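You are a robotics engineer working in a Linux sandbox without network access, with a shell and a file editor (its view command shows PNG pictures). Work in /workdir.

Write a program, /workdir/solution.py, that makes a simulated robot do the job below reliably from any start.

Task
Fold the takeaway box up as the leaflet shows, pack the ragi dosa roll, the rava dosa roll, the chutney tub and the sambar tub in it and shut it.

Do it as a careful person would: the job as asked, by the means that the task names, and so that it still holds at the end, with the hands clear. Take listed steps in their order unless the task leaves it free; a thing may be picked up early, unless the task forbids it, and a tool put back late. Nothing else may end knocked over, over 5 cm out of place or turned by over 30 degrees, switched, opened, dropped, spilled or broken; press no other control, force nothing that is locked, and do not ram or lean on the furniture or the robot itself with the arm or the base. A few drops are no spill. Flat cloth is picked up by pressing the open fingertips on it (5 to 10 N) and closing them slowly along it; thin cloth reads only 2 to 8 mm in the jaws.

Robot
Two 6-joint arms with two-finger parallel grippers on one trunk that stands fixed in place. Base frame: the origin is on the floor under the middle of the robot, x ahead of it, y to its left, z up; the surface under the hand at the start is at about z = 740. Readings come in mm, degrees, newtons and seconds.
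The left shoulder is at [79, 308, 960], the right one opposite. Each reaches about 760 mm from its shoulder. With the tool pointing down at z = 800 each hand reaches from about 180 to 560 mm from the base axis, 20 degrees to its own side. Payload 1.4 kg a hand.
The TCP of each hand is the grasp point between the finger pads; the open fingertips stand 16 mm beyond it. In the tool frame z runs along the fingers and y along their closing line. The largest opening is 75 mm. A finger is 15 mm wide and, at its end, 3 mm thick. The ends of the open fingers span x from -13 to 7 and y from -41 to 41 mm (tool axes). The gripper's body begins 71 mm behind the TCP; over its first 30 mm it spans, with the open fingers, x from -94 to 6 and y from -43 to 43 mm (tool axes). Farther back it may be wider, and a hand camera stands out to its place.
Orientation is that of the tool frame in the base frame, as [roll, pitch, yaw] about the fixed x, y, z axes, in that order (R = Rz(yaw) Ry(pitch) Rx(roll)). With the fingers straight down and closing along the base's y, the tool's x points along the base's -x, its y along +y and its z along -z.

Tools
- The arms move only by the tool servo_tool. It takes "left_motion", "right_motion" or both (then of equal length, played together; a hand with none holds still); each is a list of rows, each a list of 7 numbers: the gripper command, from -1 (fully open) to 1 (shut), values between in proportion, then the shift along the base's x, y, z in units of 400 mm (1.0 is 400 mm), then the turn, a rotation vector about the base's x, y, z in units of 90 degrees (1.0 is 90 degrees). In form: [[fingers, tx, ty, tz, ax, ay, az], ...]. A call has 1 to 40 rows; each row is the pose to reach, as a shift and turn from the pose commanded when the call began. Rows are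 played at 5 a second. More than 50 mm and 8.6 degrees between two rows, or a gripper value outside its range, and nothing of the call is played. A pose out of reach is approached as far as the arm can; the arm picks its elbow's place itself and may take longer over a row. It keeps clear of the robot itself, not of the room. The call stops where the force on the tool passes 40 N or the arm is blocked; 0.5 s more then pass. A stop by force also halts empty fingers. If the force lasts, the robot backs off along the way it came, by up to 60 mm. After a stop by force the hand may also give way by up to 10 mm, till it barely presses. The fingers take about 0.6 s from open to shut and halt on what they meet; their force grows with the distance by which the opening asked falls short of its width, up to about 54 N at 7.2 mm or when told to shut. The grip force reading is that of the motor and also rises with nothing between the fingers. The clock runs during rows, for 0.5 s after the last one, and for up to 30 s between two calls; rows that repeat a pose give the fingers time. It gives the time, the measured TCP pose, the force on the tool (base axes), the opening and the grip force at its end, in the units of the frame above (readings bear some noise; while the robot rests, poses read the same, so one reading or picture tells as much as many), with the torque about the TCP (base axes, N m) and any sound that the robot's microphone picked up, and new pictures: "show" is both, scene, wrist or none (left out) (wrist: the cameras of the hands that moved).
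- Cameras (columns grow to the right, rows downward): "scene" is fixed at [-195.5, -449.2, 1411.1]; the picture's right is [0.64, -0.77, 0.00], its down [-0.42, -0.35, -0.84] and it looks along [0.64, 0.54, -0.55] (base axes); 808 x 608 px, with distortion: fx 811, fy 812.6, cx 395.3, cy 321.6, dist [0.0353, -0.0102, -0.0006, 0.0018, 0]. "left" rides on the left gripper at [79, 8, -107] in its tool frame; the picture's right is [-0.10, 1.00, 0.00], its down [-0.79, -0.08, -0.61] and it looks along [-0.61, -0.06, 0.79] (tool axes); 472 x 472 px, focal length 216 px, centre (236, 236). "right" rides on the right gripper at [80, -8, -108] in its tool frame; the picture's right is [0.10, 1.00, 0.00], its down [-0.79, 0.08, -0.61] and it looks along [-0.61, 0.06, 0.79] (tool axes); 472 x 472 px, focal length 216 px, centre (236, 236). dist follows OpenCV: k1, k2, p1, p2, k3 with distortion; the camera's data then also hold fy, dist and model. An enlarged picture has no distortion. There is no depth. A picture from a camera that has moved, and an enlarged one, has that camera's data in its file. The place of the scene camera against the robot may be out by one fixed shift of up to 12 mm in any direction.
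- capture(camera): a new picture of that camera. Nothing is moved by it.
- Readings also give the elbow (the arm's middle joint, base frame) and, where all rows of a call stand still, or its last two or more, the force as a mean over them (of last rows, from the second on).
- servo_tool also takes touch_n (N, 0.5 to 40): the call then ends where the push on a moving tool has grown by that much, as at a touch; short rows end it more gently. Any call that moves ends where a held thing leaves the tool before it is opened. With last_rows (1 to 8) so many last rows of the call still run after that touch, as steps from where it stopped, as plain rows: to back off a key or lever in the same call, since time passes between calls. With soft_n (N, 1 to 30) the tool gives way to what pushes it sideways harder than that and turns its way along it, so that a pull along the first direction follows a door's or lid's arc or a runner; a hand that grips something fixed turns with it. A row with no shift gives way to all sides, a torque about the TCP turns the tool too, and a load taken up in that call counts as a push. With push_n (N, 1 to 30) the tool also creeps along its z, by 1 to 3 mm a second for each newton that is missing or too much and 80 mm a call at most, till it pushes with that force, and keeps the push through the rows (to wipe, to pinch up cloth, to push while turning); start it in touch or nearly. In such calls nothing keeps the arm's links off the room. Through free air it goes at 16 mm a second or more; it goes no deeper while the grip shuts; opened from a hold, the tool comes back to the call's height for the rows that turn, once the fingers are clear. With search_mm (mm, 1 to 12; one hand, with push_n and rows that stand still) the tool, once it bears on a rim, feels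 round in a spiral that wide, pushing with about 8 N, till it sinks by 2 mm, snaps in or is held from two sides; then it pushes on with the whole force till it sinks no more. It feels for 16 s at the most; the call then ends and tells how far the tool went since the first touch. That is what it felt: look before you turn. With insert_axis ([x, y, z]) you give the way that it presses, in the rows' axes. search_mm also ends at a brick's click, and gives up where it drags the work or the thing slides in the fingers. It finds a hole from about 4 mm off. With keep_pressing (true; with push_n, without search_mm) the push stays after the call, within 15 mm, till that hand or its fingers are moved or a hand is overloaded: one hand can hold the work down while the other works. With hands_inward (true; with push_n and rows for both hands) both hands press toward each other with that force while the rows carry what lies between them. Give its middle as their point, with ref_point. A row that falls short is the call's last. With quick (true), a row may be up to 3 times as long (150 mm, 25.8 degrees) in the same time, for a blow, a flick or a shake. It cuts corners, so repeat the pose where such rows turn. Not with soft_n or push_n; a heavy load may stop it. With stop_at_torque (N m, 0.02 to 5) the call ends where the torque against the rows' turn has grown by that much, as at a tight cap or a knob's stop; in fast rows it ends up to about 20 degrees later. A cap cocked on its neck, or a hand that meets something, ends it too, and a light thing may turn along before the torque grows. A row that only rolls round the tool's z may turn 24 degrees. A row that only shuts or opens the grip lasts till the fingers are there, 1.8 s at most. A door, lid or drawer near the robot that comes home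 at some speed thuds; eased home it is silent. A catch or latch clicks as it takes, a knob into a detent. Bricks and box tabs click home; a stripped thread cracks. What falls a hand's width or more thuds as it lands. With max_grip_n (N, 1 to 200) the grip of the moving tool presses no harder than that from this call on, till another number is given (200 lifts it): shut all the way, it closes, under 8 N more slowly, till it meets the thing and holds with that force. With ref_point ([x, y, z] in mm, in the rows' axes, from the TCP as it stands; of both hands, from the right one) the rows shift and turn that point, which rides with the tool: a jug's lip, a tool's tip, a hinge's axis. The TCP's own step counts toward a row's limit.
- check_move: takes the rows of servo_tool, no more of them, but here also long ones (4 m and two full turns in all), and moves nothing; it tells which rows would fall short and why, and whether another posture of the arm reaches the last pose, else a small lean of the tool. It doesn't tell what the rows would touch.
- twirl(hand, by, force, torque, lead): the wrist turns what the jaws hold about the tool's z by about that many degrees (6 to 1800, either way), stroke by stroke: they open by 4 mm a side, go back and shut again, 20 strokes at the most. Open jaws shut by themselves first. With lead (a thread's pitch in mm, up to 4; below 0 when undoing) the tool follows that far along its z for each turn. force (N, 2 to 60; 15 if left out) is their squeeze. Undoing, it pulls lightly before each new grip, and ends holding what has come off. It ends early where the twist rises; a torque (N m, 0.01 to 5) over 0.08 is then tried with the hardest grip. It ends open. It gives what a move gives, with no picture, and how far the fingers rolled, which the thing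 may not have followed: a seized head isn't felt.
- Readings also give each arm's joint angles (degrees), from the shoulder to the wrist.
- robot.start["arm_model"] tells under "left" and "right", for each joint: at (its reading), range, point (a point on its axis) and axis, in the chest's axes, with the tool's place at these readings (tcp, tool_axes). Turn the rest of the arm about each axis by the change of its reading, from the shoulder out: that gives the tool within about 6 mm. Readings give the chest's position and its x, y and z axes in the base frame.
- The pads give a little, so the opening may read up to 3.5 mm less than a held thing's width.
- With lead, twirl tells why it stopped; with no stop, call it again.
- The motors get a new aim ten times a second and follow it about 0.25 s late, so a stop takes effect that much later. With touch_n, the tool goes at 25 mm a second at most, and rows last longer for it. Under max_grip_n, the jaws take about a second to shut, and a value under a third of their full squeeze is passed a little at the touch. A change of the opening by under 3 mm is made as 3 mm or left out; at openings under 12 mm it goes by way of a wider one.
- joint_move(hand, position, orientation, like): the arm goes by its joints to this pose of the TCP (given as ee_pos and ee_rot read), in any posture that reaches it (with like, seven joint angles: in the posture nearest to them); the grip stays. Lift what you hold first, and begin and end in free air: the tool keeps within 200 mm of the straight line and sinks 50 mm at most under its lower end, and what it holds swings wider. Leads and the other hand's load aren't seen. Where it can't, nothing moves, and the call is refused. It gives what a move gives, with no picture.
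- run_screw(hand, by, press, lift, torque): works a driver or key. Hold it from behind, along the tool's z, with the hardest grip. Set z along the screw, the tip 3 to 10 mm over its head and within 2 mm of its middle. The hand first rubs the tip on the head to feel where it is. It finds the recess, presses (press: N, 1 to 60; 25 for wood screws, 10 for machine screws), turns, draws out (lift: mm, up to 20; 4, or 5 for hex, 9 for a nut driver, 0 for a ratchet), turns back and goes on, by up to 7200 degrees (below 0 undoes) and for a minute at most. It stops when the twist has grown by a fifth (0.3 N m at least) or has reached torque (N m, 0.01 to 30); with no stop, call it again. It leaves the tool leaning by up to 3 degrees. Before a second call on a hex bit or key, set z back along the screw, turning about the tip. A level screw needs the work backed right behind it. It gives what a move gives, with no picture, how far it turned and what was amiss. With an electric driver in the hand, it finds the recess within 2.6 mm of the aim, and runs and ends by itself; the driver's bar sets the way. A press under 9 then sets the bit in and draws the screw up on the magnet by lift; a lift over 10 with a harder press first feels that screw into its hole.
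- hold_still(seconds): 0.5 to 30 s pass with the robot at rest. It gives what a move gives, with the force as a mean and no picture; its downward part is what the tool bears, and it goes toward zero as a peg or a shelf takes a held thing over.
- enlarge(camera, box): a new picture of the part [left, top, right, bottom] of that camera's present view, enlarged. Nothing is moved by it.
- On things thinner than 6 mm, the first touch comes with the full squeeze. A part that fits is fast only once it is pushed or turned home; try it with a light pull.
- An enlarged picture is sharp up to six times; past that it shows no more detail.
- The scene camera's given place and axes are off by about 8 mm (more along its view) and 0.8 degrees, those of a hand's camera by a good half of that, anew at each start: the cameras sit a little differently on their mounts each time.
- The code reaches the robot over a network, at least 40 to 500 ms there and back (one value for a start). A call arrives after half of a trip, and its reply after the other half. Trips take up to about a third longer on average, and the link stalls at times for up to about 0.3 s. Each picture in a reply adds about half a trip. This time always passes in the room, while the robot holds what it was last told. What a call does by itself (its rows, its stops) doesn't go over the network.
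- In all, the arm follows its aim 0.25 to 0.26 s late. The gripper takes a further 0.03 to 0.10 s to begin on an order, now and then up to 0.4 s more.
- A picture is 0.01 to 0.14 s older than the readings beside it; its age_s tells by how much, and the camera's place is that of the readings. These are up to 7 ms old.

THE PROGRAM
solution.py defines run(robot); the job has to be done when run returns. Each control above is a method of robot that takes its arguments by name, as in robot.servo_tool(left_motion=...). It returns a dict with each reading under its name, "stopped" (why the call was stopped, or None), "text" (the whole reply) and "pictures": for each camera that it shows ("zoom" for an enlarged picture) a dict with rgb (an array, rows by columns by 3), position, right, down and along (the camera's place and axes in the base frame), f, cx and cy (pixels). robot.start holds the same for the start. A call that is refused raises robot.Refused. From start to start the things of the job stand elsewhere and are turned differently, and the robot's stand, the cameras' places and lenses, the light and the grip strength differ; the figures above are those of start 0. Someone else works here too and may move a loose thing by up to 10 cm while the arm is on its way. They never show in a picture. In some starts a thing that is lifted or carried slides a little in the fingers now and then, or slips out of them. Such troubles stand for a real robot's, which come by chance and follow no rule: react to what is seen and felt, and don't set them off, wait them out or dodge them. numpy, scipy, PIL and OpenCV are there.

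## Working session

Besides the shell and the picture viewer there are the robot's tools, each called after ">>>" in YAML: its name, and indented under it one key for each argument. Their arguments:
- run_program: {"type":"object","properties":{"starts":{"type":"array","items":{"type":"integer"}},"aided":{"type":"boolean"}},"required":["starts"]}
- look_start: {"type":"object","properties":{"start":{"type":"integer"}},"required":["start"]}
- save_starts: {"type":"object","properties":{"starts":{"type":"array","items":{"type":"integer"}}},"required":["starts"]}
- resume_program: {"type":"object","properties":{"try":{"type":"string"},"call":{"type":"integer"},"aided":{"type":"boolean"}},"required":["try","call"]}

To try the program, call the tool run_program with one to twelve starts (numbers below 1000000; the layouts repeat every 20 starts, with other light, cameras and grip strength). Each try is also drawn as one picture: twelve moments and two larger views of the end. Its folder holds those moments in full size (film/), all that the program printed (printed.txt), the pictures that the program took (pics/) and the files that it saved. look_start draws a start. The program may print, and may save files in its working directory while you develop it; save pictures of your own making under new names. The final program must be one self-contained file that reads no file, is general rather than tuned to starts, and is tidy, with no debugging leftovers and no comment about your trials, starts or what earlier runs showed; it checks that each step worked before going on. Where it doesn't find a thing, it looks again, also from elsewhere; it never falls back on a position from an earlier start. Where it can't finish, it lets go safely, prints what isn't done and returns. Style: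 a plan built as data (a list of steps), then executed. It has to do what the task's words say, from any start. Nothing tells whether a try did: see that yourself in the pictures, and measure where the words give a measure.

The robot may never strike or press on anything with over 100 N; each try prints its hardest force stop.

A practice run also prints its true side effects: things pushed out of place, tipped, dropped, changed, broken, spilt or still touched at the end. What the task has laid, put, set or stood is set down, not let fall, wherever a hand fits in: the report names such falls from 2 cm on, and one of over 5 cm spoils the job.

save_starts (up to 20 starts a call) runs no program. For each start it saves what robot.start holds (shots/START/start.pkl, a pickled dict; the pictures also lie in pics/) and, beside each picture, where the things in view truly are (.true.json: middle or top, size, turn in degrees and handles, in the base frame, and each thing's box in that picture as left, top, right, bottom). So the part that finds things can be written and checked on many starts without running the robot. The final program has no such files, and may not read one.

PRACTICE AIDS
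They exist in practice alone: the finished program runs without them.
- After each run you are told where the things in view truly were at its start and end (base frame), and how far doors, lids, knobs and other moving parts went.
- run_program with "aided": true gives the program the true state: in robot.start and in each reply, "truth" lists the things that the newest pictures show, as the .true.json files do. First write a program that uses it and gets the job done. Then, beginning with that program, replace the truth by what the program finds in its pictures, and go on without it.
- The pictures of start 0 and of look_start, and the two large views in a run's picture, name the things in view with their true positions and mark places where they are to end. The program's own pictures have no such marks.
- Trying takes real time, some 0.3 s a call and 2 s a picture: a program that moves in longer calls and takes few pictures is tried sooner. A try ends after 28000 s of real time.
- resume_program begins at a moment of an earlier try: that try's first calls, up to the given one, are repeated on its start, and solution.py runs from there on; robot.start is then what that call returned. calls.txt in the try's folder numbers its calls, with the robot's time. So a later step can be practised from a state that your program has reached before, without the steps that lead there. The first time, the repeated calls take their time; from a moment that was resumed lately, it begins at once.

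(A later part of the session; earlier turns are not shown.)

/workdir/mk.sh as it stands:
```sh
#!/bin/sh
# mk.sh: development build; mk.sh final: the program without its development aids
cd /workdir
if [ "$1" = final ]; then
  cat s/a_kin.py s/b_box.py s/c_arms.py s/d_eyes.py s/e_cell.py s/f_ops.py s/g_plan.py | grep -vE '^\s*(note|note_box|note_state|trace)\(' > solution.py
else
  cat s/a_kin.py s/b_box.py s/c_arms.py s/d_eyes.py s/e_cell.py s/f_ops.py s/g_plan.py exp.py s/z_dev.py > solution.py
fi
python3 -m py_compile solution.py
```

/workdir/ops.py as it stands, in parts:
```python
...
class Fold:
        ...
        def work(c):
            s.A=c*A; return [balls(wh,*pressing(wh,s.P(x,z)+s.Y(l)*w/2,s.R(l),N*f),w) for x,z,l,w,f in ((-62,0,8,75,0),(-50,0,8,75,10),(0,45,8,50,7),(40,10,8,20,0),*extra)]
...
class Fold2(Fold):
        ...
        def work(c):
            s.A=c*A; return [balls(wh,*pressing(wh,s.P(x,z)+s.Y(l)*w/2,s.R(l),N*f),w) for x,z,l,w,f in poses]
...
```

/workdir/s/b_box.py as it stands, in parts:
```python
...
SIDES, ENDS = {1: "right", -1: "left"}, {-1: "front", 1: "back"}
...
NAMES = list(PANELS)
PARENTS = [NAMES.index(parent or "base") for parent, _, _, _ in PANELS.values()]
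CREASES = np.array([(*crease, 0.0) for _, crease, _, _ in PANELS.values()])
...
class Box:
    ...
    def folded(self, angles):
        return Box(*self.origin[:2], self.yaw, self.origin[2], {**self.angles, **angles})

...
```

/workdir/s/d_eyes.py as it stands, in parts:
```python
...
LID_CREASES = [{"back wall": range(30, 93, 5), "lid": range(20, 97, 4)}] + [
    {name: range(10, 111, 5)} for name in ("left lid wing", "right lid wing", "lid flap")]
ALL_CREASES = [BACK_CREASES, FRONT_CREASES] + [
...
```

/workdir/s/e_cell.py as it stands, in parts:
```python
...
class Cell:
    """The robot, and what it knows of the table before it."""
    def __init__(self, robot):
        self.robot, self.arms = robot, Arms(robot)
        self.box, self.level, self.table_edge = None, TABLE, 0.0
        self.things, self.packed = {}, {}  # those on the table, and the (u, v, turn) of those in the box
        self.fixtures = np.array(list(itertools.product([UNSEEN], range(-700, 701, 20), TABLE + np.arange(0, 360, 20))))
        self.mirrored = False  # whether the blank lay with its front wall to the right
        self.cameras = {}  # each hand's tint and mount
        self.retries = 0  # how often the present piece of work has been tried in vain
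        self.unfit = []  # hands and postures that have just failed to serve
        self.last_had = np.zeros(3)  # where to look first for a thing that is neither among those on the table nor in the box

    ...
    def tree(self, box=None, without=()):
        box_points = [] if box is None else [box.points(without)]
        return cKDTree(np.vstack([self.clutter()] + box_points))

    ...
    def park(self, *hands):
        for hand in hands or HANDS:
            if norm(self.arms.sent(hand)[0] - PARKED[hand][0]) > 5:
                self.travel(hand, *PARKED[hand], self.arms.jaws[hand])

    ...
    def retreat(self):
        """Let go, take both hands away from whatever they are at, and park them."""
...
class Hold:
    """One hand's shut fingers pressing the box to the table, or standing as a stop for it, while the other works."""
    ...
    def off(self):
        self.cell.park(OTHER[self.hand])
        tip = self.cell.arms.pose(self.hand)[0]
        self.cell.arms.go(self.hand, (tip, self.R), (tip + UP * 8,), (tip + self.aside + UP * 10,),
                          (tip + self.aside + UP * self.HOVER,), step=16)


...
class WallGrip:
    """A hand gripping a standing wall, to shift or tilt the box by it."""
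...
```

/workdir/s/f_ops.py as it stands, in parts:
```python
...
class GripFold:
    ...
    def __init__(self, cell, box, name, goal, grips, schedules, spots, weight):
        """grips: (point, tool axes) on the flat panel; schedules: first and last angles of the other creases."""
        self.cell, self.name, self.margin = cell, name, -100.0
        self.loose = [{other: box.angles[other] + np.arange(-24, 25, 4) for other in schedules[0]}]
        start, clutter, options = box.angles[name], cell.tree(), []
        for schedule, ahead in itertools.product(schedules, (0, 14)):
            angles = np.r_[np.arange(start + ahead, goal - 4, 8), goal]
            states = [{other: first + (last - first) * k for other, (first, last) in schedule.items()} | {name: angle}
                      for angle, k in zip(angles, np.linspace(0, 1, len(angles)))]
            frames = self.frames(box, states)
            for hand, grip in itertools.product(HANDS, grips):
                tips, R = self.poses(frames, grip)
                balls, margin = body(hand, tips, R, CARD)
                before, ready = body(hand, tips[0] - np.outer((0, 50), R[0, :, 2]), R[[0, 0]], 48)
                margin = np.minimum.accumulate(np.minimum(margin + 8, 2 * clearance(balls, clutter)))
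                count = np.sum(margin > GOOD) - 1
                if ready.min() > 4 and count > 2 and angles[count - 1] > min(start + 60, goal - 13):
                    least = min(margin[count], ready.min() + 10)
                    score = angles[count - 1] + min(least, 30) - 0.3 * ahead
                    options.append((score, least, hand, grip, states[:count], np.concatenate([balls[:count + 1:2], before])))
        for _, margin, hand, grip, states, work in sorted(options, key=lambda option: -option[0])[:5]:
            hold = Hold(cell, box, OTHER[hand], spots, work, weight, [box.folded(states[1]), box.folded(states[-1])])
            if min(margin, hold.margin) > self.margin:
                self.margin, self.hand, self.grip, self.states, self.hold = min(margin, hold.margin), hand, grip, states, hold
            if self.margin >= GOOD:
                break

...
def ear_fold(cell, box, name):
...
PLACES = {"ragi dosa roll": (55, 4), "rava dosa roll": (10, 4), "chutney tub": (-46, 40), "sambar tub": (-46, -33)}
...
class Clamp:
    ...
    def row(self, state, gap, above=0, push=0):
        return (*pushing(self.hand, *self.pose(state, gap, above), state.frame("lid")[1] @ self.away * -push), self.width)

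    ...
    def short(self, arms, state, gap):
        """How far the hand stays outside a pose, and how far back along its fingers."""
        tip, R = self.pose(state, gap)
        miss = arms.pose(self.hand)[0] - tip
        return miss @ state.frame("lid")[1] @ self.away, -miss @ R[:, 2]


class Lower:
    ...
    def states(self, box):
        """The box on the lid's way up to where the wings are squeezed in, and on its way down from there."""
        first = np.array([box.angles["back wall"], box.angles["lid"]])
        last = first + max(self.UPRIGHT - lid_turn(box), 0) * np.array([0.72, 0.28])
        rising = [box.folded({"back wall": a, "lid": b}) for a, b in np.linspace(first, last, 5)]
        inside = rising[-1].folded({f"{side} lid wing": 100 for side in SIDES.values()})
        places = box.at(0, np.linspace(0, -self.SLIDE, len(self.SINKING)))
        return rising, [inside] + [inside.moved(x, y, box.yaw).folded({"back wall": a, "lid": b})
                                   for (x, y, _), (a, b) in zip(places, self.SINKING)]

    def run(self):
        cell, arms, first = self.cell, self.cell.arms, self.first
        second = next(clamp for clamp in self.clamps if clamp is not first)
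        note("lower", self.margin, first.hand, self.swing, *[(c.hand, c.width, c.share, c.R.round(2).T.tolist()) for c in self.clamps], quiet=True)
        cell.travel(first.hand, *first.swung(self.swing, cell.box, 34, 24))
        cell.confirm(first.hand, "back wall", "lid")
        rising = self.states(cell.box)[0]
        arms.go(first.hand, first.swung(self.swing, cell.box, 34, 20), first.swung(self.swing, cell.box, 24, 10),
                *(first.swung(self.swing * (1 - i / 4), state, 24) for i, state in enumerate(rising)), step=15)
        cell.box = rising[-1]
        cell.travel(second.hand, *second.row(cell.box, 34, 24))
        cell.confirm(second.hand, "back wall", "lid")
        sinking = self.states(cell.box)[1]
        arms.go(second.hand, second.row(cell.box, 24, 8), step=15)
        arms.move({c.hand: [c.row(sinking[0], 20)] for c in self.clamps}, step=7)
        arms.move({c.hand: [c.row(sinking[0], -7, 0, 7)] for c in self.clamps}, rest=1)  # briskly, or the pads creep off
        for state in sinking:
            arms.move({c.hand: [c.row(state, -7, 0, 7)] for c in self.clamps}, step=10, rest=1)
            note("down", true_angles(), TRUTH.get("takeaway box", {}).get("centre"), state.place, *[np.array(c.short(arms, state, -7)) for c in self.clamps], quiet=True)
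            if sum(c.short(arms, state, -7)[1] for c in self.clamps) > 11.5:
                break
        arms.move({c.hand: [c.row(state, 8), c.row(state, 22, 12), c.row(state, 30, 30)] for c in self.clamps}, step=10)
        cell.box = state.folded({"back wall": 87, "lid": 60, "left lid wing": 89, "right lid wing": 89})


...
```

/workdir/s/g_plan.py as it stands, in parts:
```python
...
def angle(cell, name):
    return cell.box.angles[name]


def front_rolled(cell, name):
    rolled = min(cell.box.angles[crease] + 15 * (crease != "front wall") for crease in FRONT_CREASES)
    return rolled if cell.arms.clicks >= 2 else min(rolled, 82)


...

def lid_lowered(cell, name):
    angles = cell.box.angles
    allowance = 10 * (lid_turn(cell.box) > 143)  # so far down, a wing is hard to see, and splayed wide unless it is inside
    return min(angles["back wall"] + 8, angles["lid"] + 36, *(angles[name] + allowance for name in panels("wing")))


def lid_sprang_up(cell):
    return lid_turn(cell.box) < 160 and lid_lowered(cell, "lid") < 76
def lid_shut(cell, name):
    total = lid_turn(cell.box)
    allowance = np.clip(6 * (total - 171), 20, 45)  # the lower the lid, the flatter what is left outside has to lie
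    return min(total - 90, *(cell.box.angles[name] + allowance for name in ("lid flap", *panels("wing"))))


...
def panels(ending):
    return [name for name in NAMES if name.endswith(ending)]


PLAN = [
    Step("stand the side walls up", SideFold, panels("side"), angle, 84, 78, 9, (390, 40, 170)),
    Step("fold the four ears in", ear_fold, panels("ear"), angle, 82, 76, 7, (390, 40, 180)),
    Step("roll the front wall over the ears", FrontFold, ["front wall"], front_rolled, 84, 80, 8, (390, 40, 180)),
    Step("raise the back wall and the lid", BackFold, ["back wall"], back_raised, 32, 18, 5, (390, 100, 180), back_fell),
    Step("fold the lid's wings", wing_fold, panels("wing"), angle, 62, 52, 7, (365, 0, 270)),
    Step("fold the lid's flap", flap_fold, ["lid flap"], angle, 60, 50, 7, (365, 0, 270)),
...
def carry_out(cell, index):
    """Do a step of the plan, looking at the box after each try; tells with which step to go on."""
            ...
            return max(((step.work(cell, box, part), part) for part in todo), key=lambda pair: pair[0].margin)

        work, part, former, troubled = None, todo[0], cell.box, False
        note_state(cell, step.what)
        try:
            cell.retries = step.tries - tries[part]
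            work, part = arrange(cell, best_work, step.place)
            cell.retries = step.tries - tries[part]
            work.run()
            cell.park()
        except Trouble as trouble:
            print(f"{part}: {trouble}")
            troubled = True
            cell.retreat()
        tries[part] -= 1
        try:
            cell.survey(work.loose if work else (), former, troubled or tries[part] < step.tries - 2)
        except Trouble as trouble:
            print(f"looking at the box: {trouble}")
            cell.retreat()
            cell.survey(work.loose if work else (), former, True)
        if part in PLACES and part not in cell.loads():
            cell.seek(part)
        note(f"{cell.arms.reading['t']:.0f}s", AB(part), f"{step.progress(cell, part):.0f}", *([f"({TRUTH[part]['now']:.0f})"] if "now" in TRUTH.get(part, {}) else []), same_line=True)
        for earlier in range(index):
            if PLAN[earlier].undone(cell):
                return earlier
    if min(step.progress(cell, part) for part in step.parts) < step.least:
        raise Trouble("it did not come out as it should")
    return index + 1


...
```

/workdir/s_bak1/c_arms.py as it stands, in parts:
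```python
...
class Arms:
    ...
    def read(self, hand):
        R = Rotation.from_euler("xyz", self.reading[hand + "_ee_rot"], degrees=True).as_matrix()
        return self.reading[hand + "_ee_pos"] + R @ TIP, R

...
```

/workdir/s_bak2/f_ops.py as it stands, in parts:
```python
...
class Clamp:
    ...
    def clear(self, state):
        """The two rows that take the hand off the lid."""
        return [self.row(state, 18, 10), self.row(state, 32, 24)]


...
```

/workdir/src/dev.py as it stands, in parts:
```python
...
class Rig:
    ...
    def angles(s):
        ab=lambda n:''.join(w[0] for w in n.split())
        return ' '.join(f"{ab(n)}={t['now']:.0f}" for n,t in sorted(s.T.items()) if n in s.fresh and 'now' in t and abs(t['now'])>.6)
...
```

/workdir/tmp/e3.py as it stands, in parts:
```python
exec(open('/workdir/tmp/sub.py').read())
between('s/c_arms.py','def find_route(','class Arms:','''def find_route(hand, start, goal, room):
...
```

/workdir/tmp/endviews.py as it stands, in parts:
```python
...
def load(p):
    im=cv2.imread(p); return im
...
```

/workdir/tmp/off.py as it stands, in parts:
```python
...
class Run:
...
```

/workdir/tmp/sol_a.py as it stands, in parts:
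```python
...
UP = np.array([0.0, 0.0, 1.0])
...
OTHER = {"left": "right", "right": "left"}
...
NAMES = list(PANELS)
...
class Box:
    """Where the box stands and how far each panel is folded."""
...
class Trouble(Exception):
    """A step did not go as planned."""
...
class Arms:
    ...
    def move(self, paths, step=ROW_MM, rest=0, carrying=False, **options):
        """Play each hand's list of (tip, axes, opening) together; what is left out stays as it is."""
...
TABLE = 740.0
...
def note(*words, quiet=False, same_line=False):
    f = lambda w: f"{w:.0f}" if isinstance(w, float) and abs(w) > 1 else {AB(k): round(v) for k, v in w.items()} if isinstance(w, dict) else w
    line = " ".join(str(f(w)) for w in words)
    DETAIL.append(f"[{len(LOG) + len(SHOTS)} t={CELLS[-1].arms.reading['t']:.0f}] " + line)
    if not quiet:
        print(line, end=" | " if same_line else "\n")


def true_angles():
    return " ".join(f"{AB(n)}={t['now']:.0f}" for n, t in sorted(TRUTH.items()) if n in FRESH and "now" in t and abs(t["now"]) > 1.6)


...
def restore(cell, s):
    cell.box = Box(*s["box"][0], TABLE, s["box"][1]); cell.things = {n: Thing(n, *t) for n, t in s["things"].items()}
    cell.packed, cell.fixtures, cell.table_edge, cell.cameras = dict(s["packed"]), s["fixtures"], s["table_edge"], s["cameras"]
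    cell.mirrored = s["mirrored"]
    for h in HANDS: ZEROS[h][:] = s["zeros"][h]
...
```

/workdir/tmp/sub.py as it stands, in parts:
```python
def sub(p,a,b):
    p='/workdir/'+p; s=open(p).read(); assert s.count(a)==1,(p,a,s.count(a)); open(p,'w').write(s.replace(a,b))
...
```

```bash
cd /workdir; cat > tmp/earpl.py <<'E'
exec(open('/workdir/tmp/off.py').read())
import time
r=Run('110_start216'); s=r.state
class C(Cell):
    def __init__(c): c.level=TABLE; c.things={}; c.packed={}; c.fixtures=s['fixtures']; c.table_edge=s['table_edge']
c=C()
a={n:90 for n in NAMES if 'side' in n or 'ear' in n}; a['left back ear']=82
t=time.time()
for yaw in (130,140,150,160,170,180,190):
    print('yaw',yaw)
    for x in (310,350,390,430):
        o=[]
        for y in (-120,-40,40,120,200):
            w=ear_fold(c,Box(x,y,yaw,TABLE,a),'left back ear')
            o.append(f"{w.hand[0]}{w.states[-1]['left back ear']:.0f}/{w.margin:.0f}".ljust(9) if w.margin>0 else '-'.ljust(9))
        print('  ',x,*o,flush=True)
print(time.time()-t)
E
timeout 280 python3 tmp/earpl.py; grep -B3 -A4 "left back ear right" runs/106_start159/detail.txt runs/084_start72/detail.txt | cut -c1-230
```

```text
yaw 130
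   310 r144/14   -         -         -         -        
   350 r163/25   r163/23   r163/25   r163/23   -        
   390 r163/26   r163/27   r163/21   r163/25   -        
   430 r163/23   r163/28   r163/21   -         -        
yaw 140
   310 r163/20   r163/19   r163/22   r163/23   r146/16  
   350 r163/19   r163/21   r163/24   r163/23   -        
   390 r154/21   r163/23   r163/25   r163/20   l163/0   
   430 r154/20   r163/27   r163/27   l163/0    l163/0   
yaw 150
   310 r163/19   r163/27   r163/27   r163/27   -        
   350 r163/21   r163/22   r163/27   r163/27   -        
   390 r163/23   r163/15   r163/27   r154/15   l163/2   
   430 r163/25   r154/21   r163/27   l163/2    l163/2   
yaw 160
   310 r163/19   r154/19   r163/20   r163/16   -        
   350 r163/19   r163/16   r163/19   r163/23   l163/4   
   390 r163/24   r163/20   r154/18   r146/18   l163/4   
   430 r163/26   r163/23   r154/23   r144/19   l163/5   
yaw 170
   310 r163/14   r163/15   r154/20   r163/19   r144/17  
   350 r163/20   r163/19   r163/15   r154/17   l163/11  
   390 r163/20   r163/20   r163/20   r154/21   l163/10  
   430 r163/16   r163/25   r163/25   -         l163/10  
yaw 180
   310 r163/21   r163/21   r163/21   r154/18   l163/3   
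   350 r163/26   r163/27   r163/27   l163/15   l163/7   
   390 r163/27   r163/27   r163/27   l163/7    l163/7   
   430 r163/27   r163/15   -         -         -        
yaw 190
   310 r163/20   r163/20   r163/20   r163/19   l163/11  
   350 r163/20   r163/20   r163/20   l163/20   l163/18  
   390 r163/20   r163/20   r163/16   l163/15   l163/15  
   430 r163/20   -         -         -         -        
15.472309827804565
runs/106_start159/detail.txt-[274 t=454] arrange left back ear [353.3  63.9 171.4] 20 None
runs/106_start159/detail.txt-[276 t=458] confirm [347.  64. 171.] [-15.8   5.7   0.9] [0.79] [ 0.3 -0.4  0.   0.5  0.   0.9] lf=-4 rs=89 rfe=93 rbe=-39 ls=89 llw=-3 lfe=86 lbe=-40
runs/106_start159/detail.txt-[281 t=467] confirm [358.  64. 171.] [-7.5  6.4  2.1] [0.89] [ 0.1  0.3  0.1 -0.9 -0.1  1.1] lf=-4 rs=89 rfe=93 rbe=-39 ls=89(92) llw=-3(0) lfe=86 lbe=-40
runs/106_start159/detail.txt:[283 t=471] left back ear right {'ls': 90, 'lbe': -40} {'ls': 90, 'lbe': 163} 16 lbe=-40 lfe=87 ls=92 rfe=90 rs=89
runs/106_start159/detail.txt-[286 t=484]   top 2 lbe=154 lfe=87 ls=90 rbe=-39 rfe=90 rs=89
runs/106_start159/detail.txt-[298 t=509] survey [356.  64. 169.] [-7.6  6.2  1.8] [0.9, 0.91] lf=-4(0) rs=90 rfe=92 rbe=-39 ls=90 llw=-4(0) lfe=86 lbe=84
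runs/106_start159/detail.txt-[298 t=509] 509s lbe 84 (85)
runs/106_start159/detail.txt-[298 t=509] arrange right back ear [356.4  64.2 168.8] 17 [390.  60. 180.]
--
runs/084_start72/detail.txt-[256 t=478] confirm [389.  56. 179.] [-2.8  6.  -0.1] [0.9] [ 0.5 -0.  -0.  -0.1  0.3 -0.1] rs=90 rfe=91 rbe=-39 ls=81 llw=-3 lfe=88 lbe=-31
runs/084_start72/detail.txt-[261 t=488] confirm [375.  55. 179.] [-18.5   5.4   0.2] [0.62] [-0.2  0.4 -0.2  1.3  0.   1.2] rs=90 rfe=91 rbe=-39 ls=82 llw=-3(0) lfe=88 lbe=-31
runs/084_start72/detail.txt-[261 t=488] confirm [375.  54. 179.] [-18.3   4.3  -0.3] [0.66] [-0.2  0.5 -0.2  1.3  0.1  1.5] rs=90 rfe=91 rbe=-39 ls=83 llw=-3(0) lfe=88 lbe=-29
runs/084_start72/detail.txt:[263 t=492] left back ear right {'ls': 90, 'lbe': -31} {'ls': 90, 'lbe': 163} 24 lbe=-33 lfe=88 ls=89 rfe=90 rs=89
runs/084_start72/detail.txt-[266 t=505]   top 4 lbe=141 lfe=88 ls=88 rbe=-39 rfe=89 rs=88
runs/084_start72/detail.txt-[278 t=532] survey [386.  62. 175.] [-3.8  8.1  0.6] [0.88, 0.9] rs=90 rfe=91 rbe=-38 ls=85 llw=-3(0) lfe=87 lbe=79
runs/084_start72/detail.txt-[278 t=532] 532s lbe 79 (80)
runs/084_start72/detail.txt-[278 t=532] arrange left back ear [386.2  62.1 174.6] 24 None
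runs/084_start72/detail.txt-[280 t=535] confirm [387.  60. 174.] [-3.3  5.9  0.4] [0.9] [ 0.4 -0.1  0.  -0.   0.2  0.3] rs=90 rfe=91 rbe=-38 ls=85 lfe=87 lbe=79
runs/084_start72/detail.txt-[285 t=544] confirm [381.  60. 174.] [-9.2  6.   0.1] [0.82] [ 0.2 -0.2 -0.   0.5 -0.   2.8] rs=90 rfe=91 rbe=-38 ls=86 llw=-3(0) lfe=87 lbe=79
runs/084_start72/detail.txt:[287 t=548] left back ear right {'ls': 90, 'lbe': 79} {'ls': 90, 'lbe': 163} 20 lbe=80 lfe=88 ls=86 rfe=89 rs=88
runs/084_start72/detail.txt-[289 t=555]   top 3 lbe=142 lfe=88 ls=85 rbe=-38 rfe=89 rs=88
runs/084_start72/detail.txt-[309 t=600] survey [391.  61. 172.] [-4.6  8.2 -0.1] [0.9, 0.92, 0.91, 0.9] rs=90 rfe=90 rbe=-39 ls=85 llw=-4(0) lfe=86 lbe=83
runs/084_start72/detail.txt-[309 t=600] 600s lbe 83 (83)
runs/084_start72/detail.txt-[309 t=600] arrange right back ear [391.4  61.2 171.9] 18 [390.  40. 180.]
```

```bash
cd /workdir; cat > tmp/ed2.py <<'E'
exec(open('tmp/sub.py').read())
sub('s/e_cell.py','''        self.unfit = []  # hands''','''        self.doubted = set()  # parts whose folding broke off, or has proved too little
        self.unfit = []  # hands''')
open('s/e_cell.py','a').write('''

class WallHold(WallGrip):
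    """A hand that holds the box by its front wall, where the contents leave no room to press on its floor."""
    down = WallGrip.take

    def __init__(self, cell, box, hand, work):
        super().__init__(cell, box, [hand], [("front wall", u) for u in (0, -35, 35)], [(np.eye(3), 0 * UP)], work)

    def off(self):
        self.cell.park(OTHER[self.hand])
        self.let_go()
''')
sub('s/f_ops.py','''        start, clutter, options = box.angles[name], cell.tree(), []
''','''        start, clutter, options = box.angles[name], cell.tree(), []
        worth_it = min(max(start + 60, 1.8 * start + 14), goal - 7)  # a crease springs back by nearly a half
''')
sub('s/f_ops.py','angles[count - 1] > min(start + 60, goal - 13):','angles[count - 1] > worth_it:')
sub('s/f_ops.py','''            hold = Hold(cell, box, OTHER[hand], spots, work, weight, [box.folded(states[1]), box.folded(states[-1])])
''','''            if cell.packed:
                hold = WallHold(cell, box, OTHER[hand], work)
            else:
                hold = Hold(cell, box, OTHER[hand], spots, work, weight, [box.folded(states[1]), box.folded(states[-1])])
''')
sub('s/f_ops.py','''        for state in sinking:
            arms.move({c.hand: [c.row(state, -7, 0, 7)] for c in self.clamps}, step=10, rest=1)
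''','''        note("squeezed", true_angles(), *[np.array(c.short(arms, sinking[0], -7)) for c in self.clamps], quiet=True)
        if sum(c.short(arms, sinking[0], -7)[0] for c in self.clamps) < -26:
            self.let_go(sinking[0])
            cell.doubted.update(WINGS)
            raise Trouble("the fingers slid off the wings")
        for state in sinking:
            arms.move({c.hand: [c.row(state, -7, 0, 7)] for c in self.clamps}, step=10, rest=1)
''')
sub('s/f_ops.py','''        arms.move({c.hand: [c.row(state, 8), c.row(state, 22, 12), c.row(state, 30, 30)] for c in self.clamps}, step=10)
        cell.box = state.folded({"back wall": 87, "lid": 60, "left lid wing": 89, "right lid wing": 89})
''','''        self.let_go(state)
        cell.box = state.folded({"back wall": 87, "lid": 60, **dict.fromkeys(WINGS, 89)})

    def let_go(self, state):
        self.cell.arms.move({c.hand: [c.row(state, 8), c.row(state, 22, 12), c.row(state, 30, 30)] for c in self.clamps}, step=10)
''')
sub('s/f_ops.py','''rising[-1].folded({f"{side} lid wing": 100 for side in SIDES.values()})''','''rising[-1].folded(dict.fromkeys(WINGS, 100))''')
sub('s/b_box.py','''PARENTS = [''','''WINGS = [name for name in NAMES if name.endswith("wing")]
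PARENTS = [''')
sub('s/g_plan.py','''def front_rolled(''','''def ear_folded(cell, name):
    return angle(cell, name) - 3 * ("back" in name)


def back_caught(cell):
    """The lid has bent while the back wall stayed down: that wall is caught under an ear that is short of square."""
    return angle(cell, "back wall") < 20 and angle(cell, "lid") > 45 and min(angle(cell, ear) for ear in panels("back ear")) < 85


def front_rolled(''')
sub('s/g_plan.py','''def lid_lowered(''','''def wing_folded(cell, name):
    return angle(cell, name) - 8 * (name in cell.doubted)


def wings_slipped(cell):
    return any(name in cell.doubted for name in WINGS)


def lid_lowered(''')
sub('s/g_plan.py','for name in panels("wing")))\n\n\ndef lid_sprang','for name in WINGS))\n\n\ndef lid_sprang')
sub('s/g_plan.py','("lid flap", *panels("wing"))','("lid flap", *WINGS)')
sub('s/g_plan.py','panels("ear"), angle, 82, 76, 7, (390, 40, 180)),','panels("ear"), ear_folded, 82, 76, 7, (390, 40, 180), back_caught),')
sub('s/g_plan.py','panels("wing"), angle, 62, 52, 7, (365, 0, 270)),','WINGS, wing_folded, 69, 52, 7, (365, 0, 270), wings_slipped),')
sub('s/g_plan.py','''            work.run()
            cell.park()
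        except Trouble as trouble:
            print(f"{part}: {trouble}")
            troubled = True
            cell.retreat()
''','''            work.run()
            cell.doubted.discard(part)
            cell.park()
        except Trouble as trouble:
            print(f"{part}: {trouble}")
            troubled = True
            cell.doubted.add(part)
            cell.retreat()
''')
sub('s/g_plan.py','''    if min(step.progress(cell, part) for part in step.parts) < step.least:''','''    cell.doubted.clear()
    if min(step.progress(cell, part) for part in step.parts) < step.least:''')
E
python3 tmp/ed2.py; grep -n '"left lid wing", "right lid wing"' s/*.py
sed -i 's/for name in ("left lid wing", "right lid wing", "lid flap")\]/for name in (*WINGS, "lid flap")]/' s/d_eyes.py
cat > exp.py <<'E'


def run(robot):
    cell = Cell(robot)
    s = pickle.load(open("/workdir/tmp/off_110_start219.pkl", "rb"))
    s["box"] = ((385.0, 0.0, 268.0), pickle.load(open("/workdir/tmp/b219_827.pkl", "rb"))[1])
    s["things"] = {"platter": s["things"]["platter"]}
    s["packed"] = {n: (*p, 0) for n, p in PLACES.items()}
    restore(cell, s)
    try:
        index, setbacks = 10, 0
        while index < len(PLAN) and setbacks < 3:
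            before, index = index, carry_out(cell, index)
            setbacks += index < before
    except Trouble as trouble:
        print("stopped", trouble)
        cell.retreat()
E
./mk.sh
```

```text
s/d_eyes.py:271:    {name: range(10, 111, 5)} for name in ("left lid wing", "right lid wing", "lid flap")]
```

>>> resume_program:
  try: "110_start219"
  call: 776
  aided: true

```text
start 219: the program ran to its end; ended at 2956 s after 725 calls; force stops 0; side effects: none; picture: runs/112_start219/film.png
truly, at the start (base frame, mm): takeaway box middle [349.0, 138.0, 741.0], turned 173.0 degrees; ragi dosa roll middle [309.0, -444.0, 756.0], turned 100.0 degrees; takeaway box inside top [349.0, 136.0, 743.0], turned 173.0 degrees; rava dosa roll middle [301.0, -384.0, 756.0], turned 97.0 degrees; chutney tub middle [538.0, 378.0, 754.0], turned 66.0 degrees; sambar tub middle [231.0, 498.0, 754.0], turned -67.0 degrees; steel dosa platter middle [305.0, -414.0, 744.0], turned 98.0 degrees; takeaway box lid flap middle [303.0, -214.0, 741.0], turned to 0.0 degrees (shut 90.0, open 0.0); takeaway box right front ear middle [248.0, 275.0, 741.0], turned to -0.0 degrees (shut 90.0, open 0.0); takeaway box inner wall middle [372.0, 319.0, 741.0], turned to -0.0 degrees (shut 90.0, open 0.0); takeaway box wall top middle [369.0, 290.0, 741.0], turned to -0.0 degrees (shut 90.0, open 0.0); takeaway box front wall middle [365.0, 260.0, 741.0], turned to -0.0 degrees (shut 90.0, open 0.0); takeaway box lid middle [318.0, -101.0, 741.0], turned to 0.0 degrees (shut 90.0, open 0.0); takeaway box left lid wing middle [424.0, -119.0, 741.0], turned to 0.0 degrees (shut 90.0, open 0.0); takeaway box right side middle [232.0, 153.0, 741.0], turned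 to 0.0 degrees (shut 90.0, open 0.0); takeaway box right lid wing middle [210.0, -91.0, 741.0], turned to 0.0 degrees (shut 90.0, open 0.0)
truly, at the end (base frame, mm): takeaway box middle [364.0, -9.0, 741.0], turned -97.0 degrees; steel dosa platter middle [305.0, -414.0, 744.0], turned 98.0 degrees; takeaway box right side middle [354.0, -99.0, 768.0], turned to 90.0 degrees (shut 90.0, open 0.0); takeaway box left side middle [375.0, 83.0, 768.0], turned to 89.3 degrees (shut 90.0, open 0.0); takeaway box right lid wing middle [356.0, -96.0, 773.0], turned to 88.1 degrees (shut 90.0, open 0.0); takeaway box left lid wing middle [376.0, 78.0, 773.0], turned to 88.0 degrees (shut 90.0, open 0.0); takeaway box wall top middle [272.0, 2.0, 795.0], turned to 82.9 degrees (shut 90.0, open 0.0); takeaway box lid flap middle [278.0, 1.0, 770.0], turned to 90.1 degrees (shut 90.0, open 0.0); takeaway box inner wall middle [275.0, 2.0, 769.0], turned to 96.3 degrees (shut 90.0, open 0.0); takeaway box front wall middle [268.0, 3.0, 768.0], turned to 89.5 degrees (shut 90.0, open 0.0); takeaway box lid middle [369.0, -9.0, 793.0], turned to 90.2 degrees (shut 90.0, open 0.0); takeaway box back wall middle [460.0, -20.0, 768.0], turned to 90.4 degrees (shut 90.0, open 0.0)
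truly, parts that move: takeaway box lid flap turns from 90 (shut) to 0 (open) degrees: 0 at the start, 0 to 128.5 on the way, 90.1 at the end; takeaway box right front ear turns from 90 (shut) to 0 (open) degrees: -0 at the start, -0 to 89.6 on the way, 89.6 at the end; takeaway box inner wall turns from 90 (shut) to 0 (open) degrees: -0 at the start, -0 to 97.6 on the way, 96.3 at the end; takeaway box wall top turns from 90 (shut) to 0 (open) degrees: -0 at the start, -0 to 84.4 on the way, 82.9 at the end; takeaway box front wall turns from 90 (shut) to 0 (open) degrees: -0 at the start, -0 to 90.3 on the way, 89.5 at the end; takeaway box lid turns from 90 (shut) to 0 (open) degrees: 0 at the start, 0 to 90.2 on the way, 90.2 at the end; takeaway box left lid wing turns from 90 (shut) to 0 (open) degrees: 0 at the start, 0 to 101.7 on the way, 88 at the end; takeaway box right side turns from 90 (shut) to 0 (open) degrees: 0 at the start, 0 to 90.5 on the way, 90 at the end
lid: the fingers slid off the wings
1454s l 53 (36) | left lid wing: the left lid wing is not in the jaws
1527s llw 59 (63) | left lid wing: the left lid wing is not in the jaws
1580s llw 59 (63) | left lid wing: the left lid wing is not in the jaws
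1633s llw 59 (63) | left lid wing: the left lid wing is not in the jaws
1687s llw 59 (63) | 1754s llw 66 (63) | left lid wing: the left lid wing is not in the jaws
1807s llw 58 (63) | left lid wing: the left lid wing is not in the jaws
1860s llw 58 (63) | 1930s rlw 69 (69) | right lid wing: the box is not where it was
1990s rlw 63 (69) | 2075s rlw 58 (54) | 2156s rlw 71 (69) | 2206s lf 74 (69) | lid: the fingers slid off the wings
2274s l 52 (36) | left lid wing: the left lid wing is not in the jaws
2348s llw 60 (63) | left lid wing: the left lid wing is not in the jaws
2402s llw 58 (63) | 2470s llw 65 (63) | left lid wing: the left lid wing is not in the jaws
2527s llw 59 (63) | left lid wing: the left lid wing is not in the jaws
2582s llw 58 (63) | left lid wing: the left lid wing is not in the jaws
2636s llw 58 (63) | 2703s llw 65 (63) | 2775s rlw 68 (69) | 2840s rlw 69 (69) | 2899s l 97 (66) | 2956s l 89 (90) |
```

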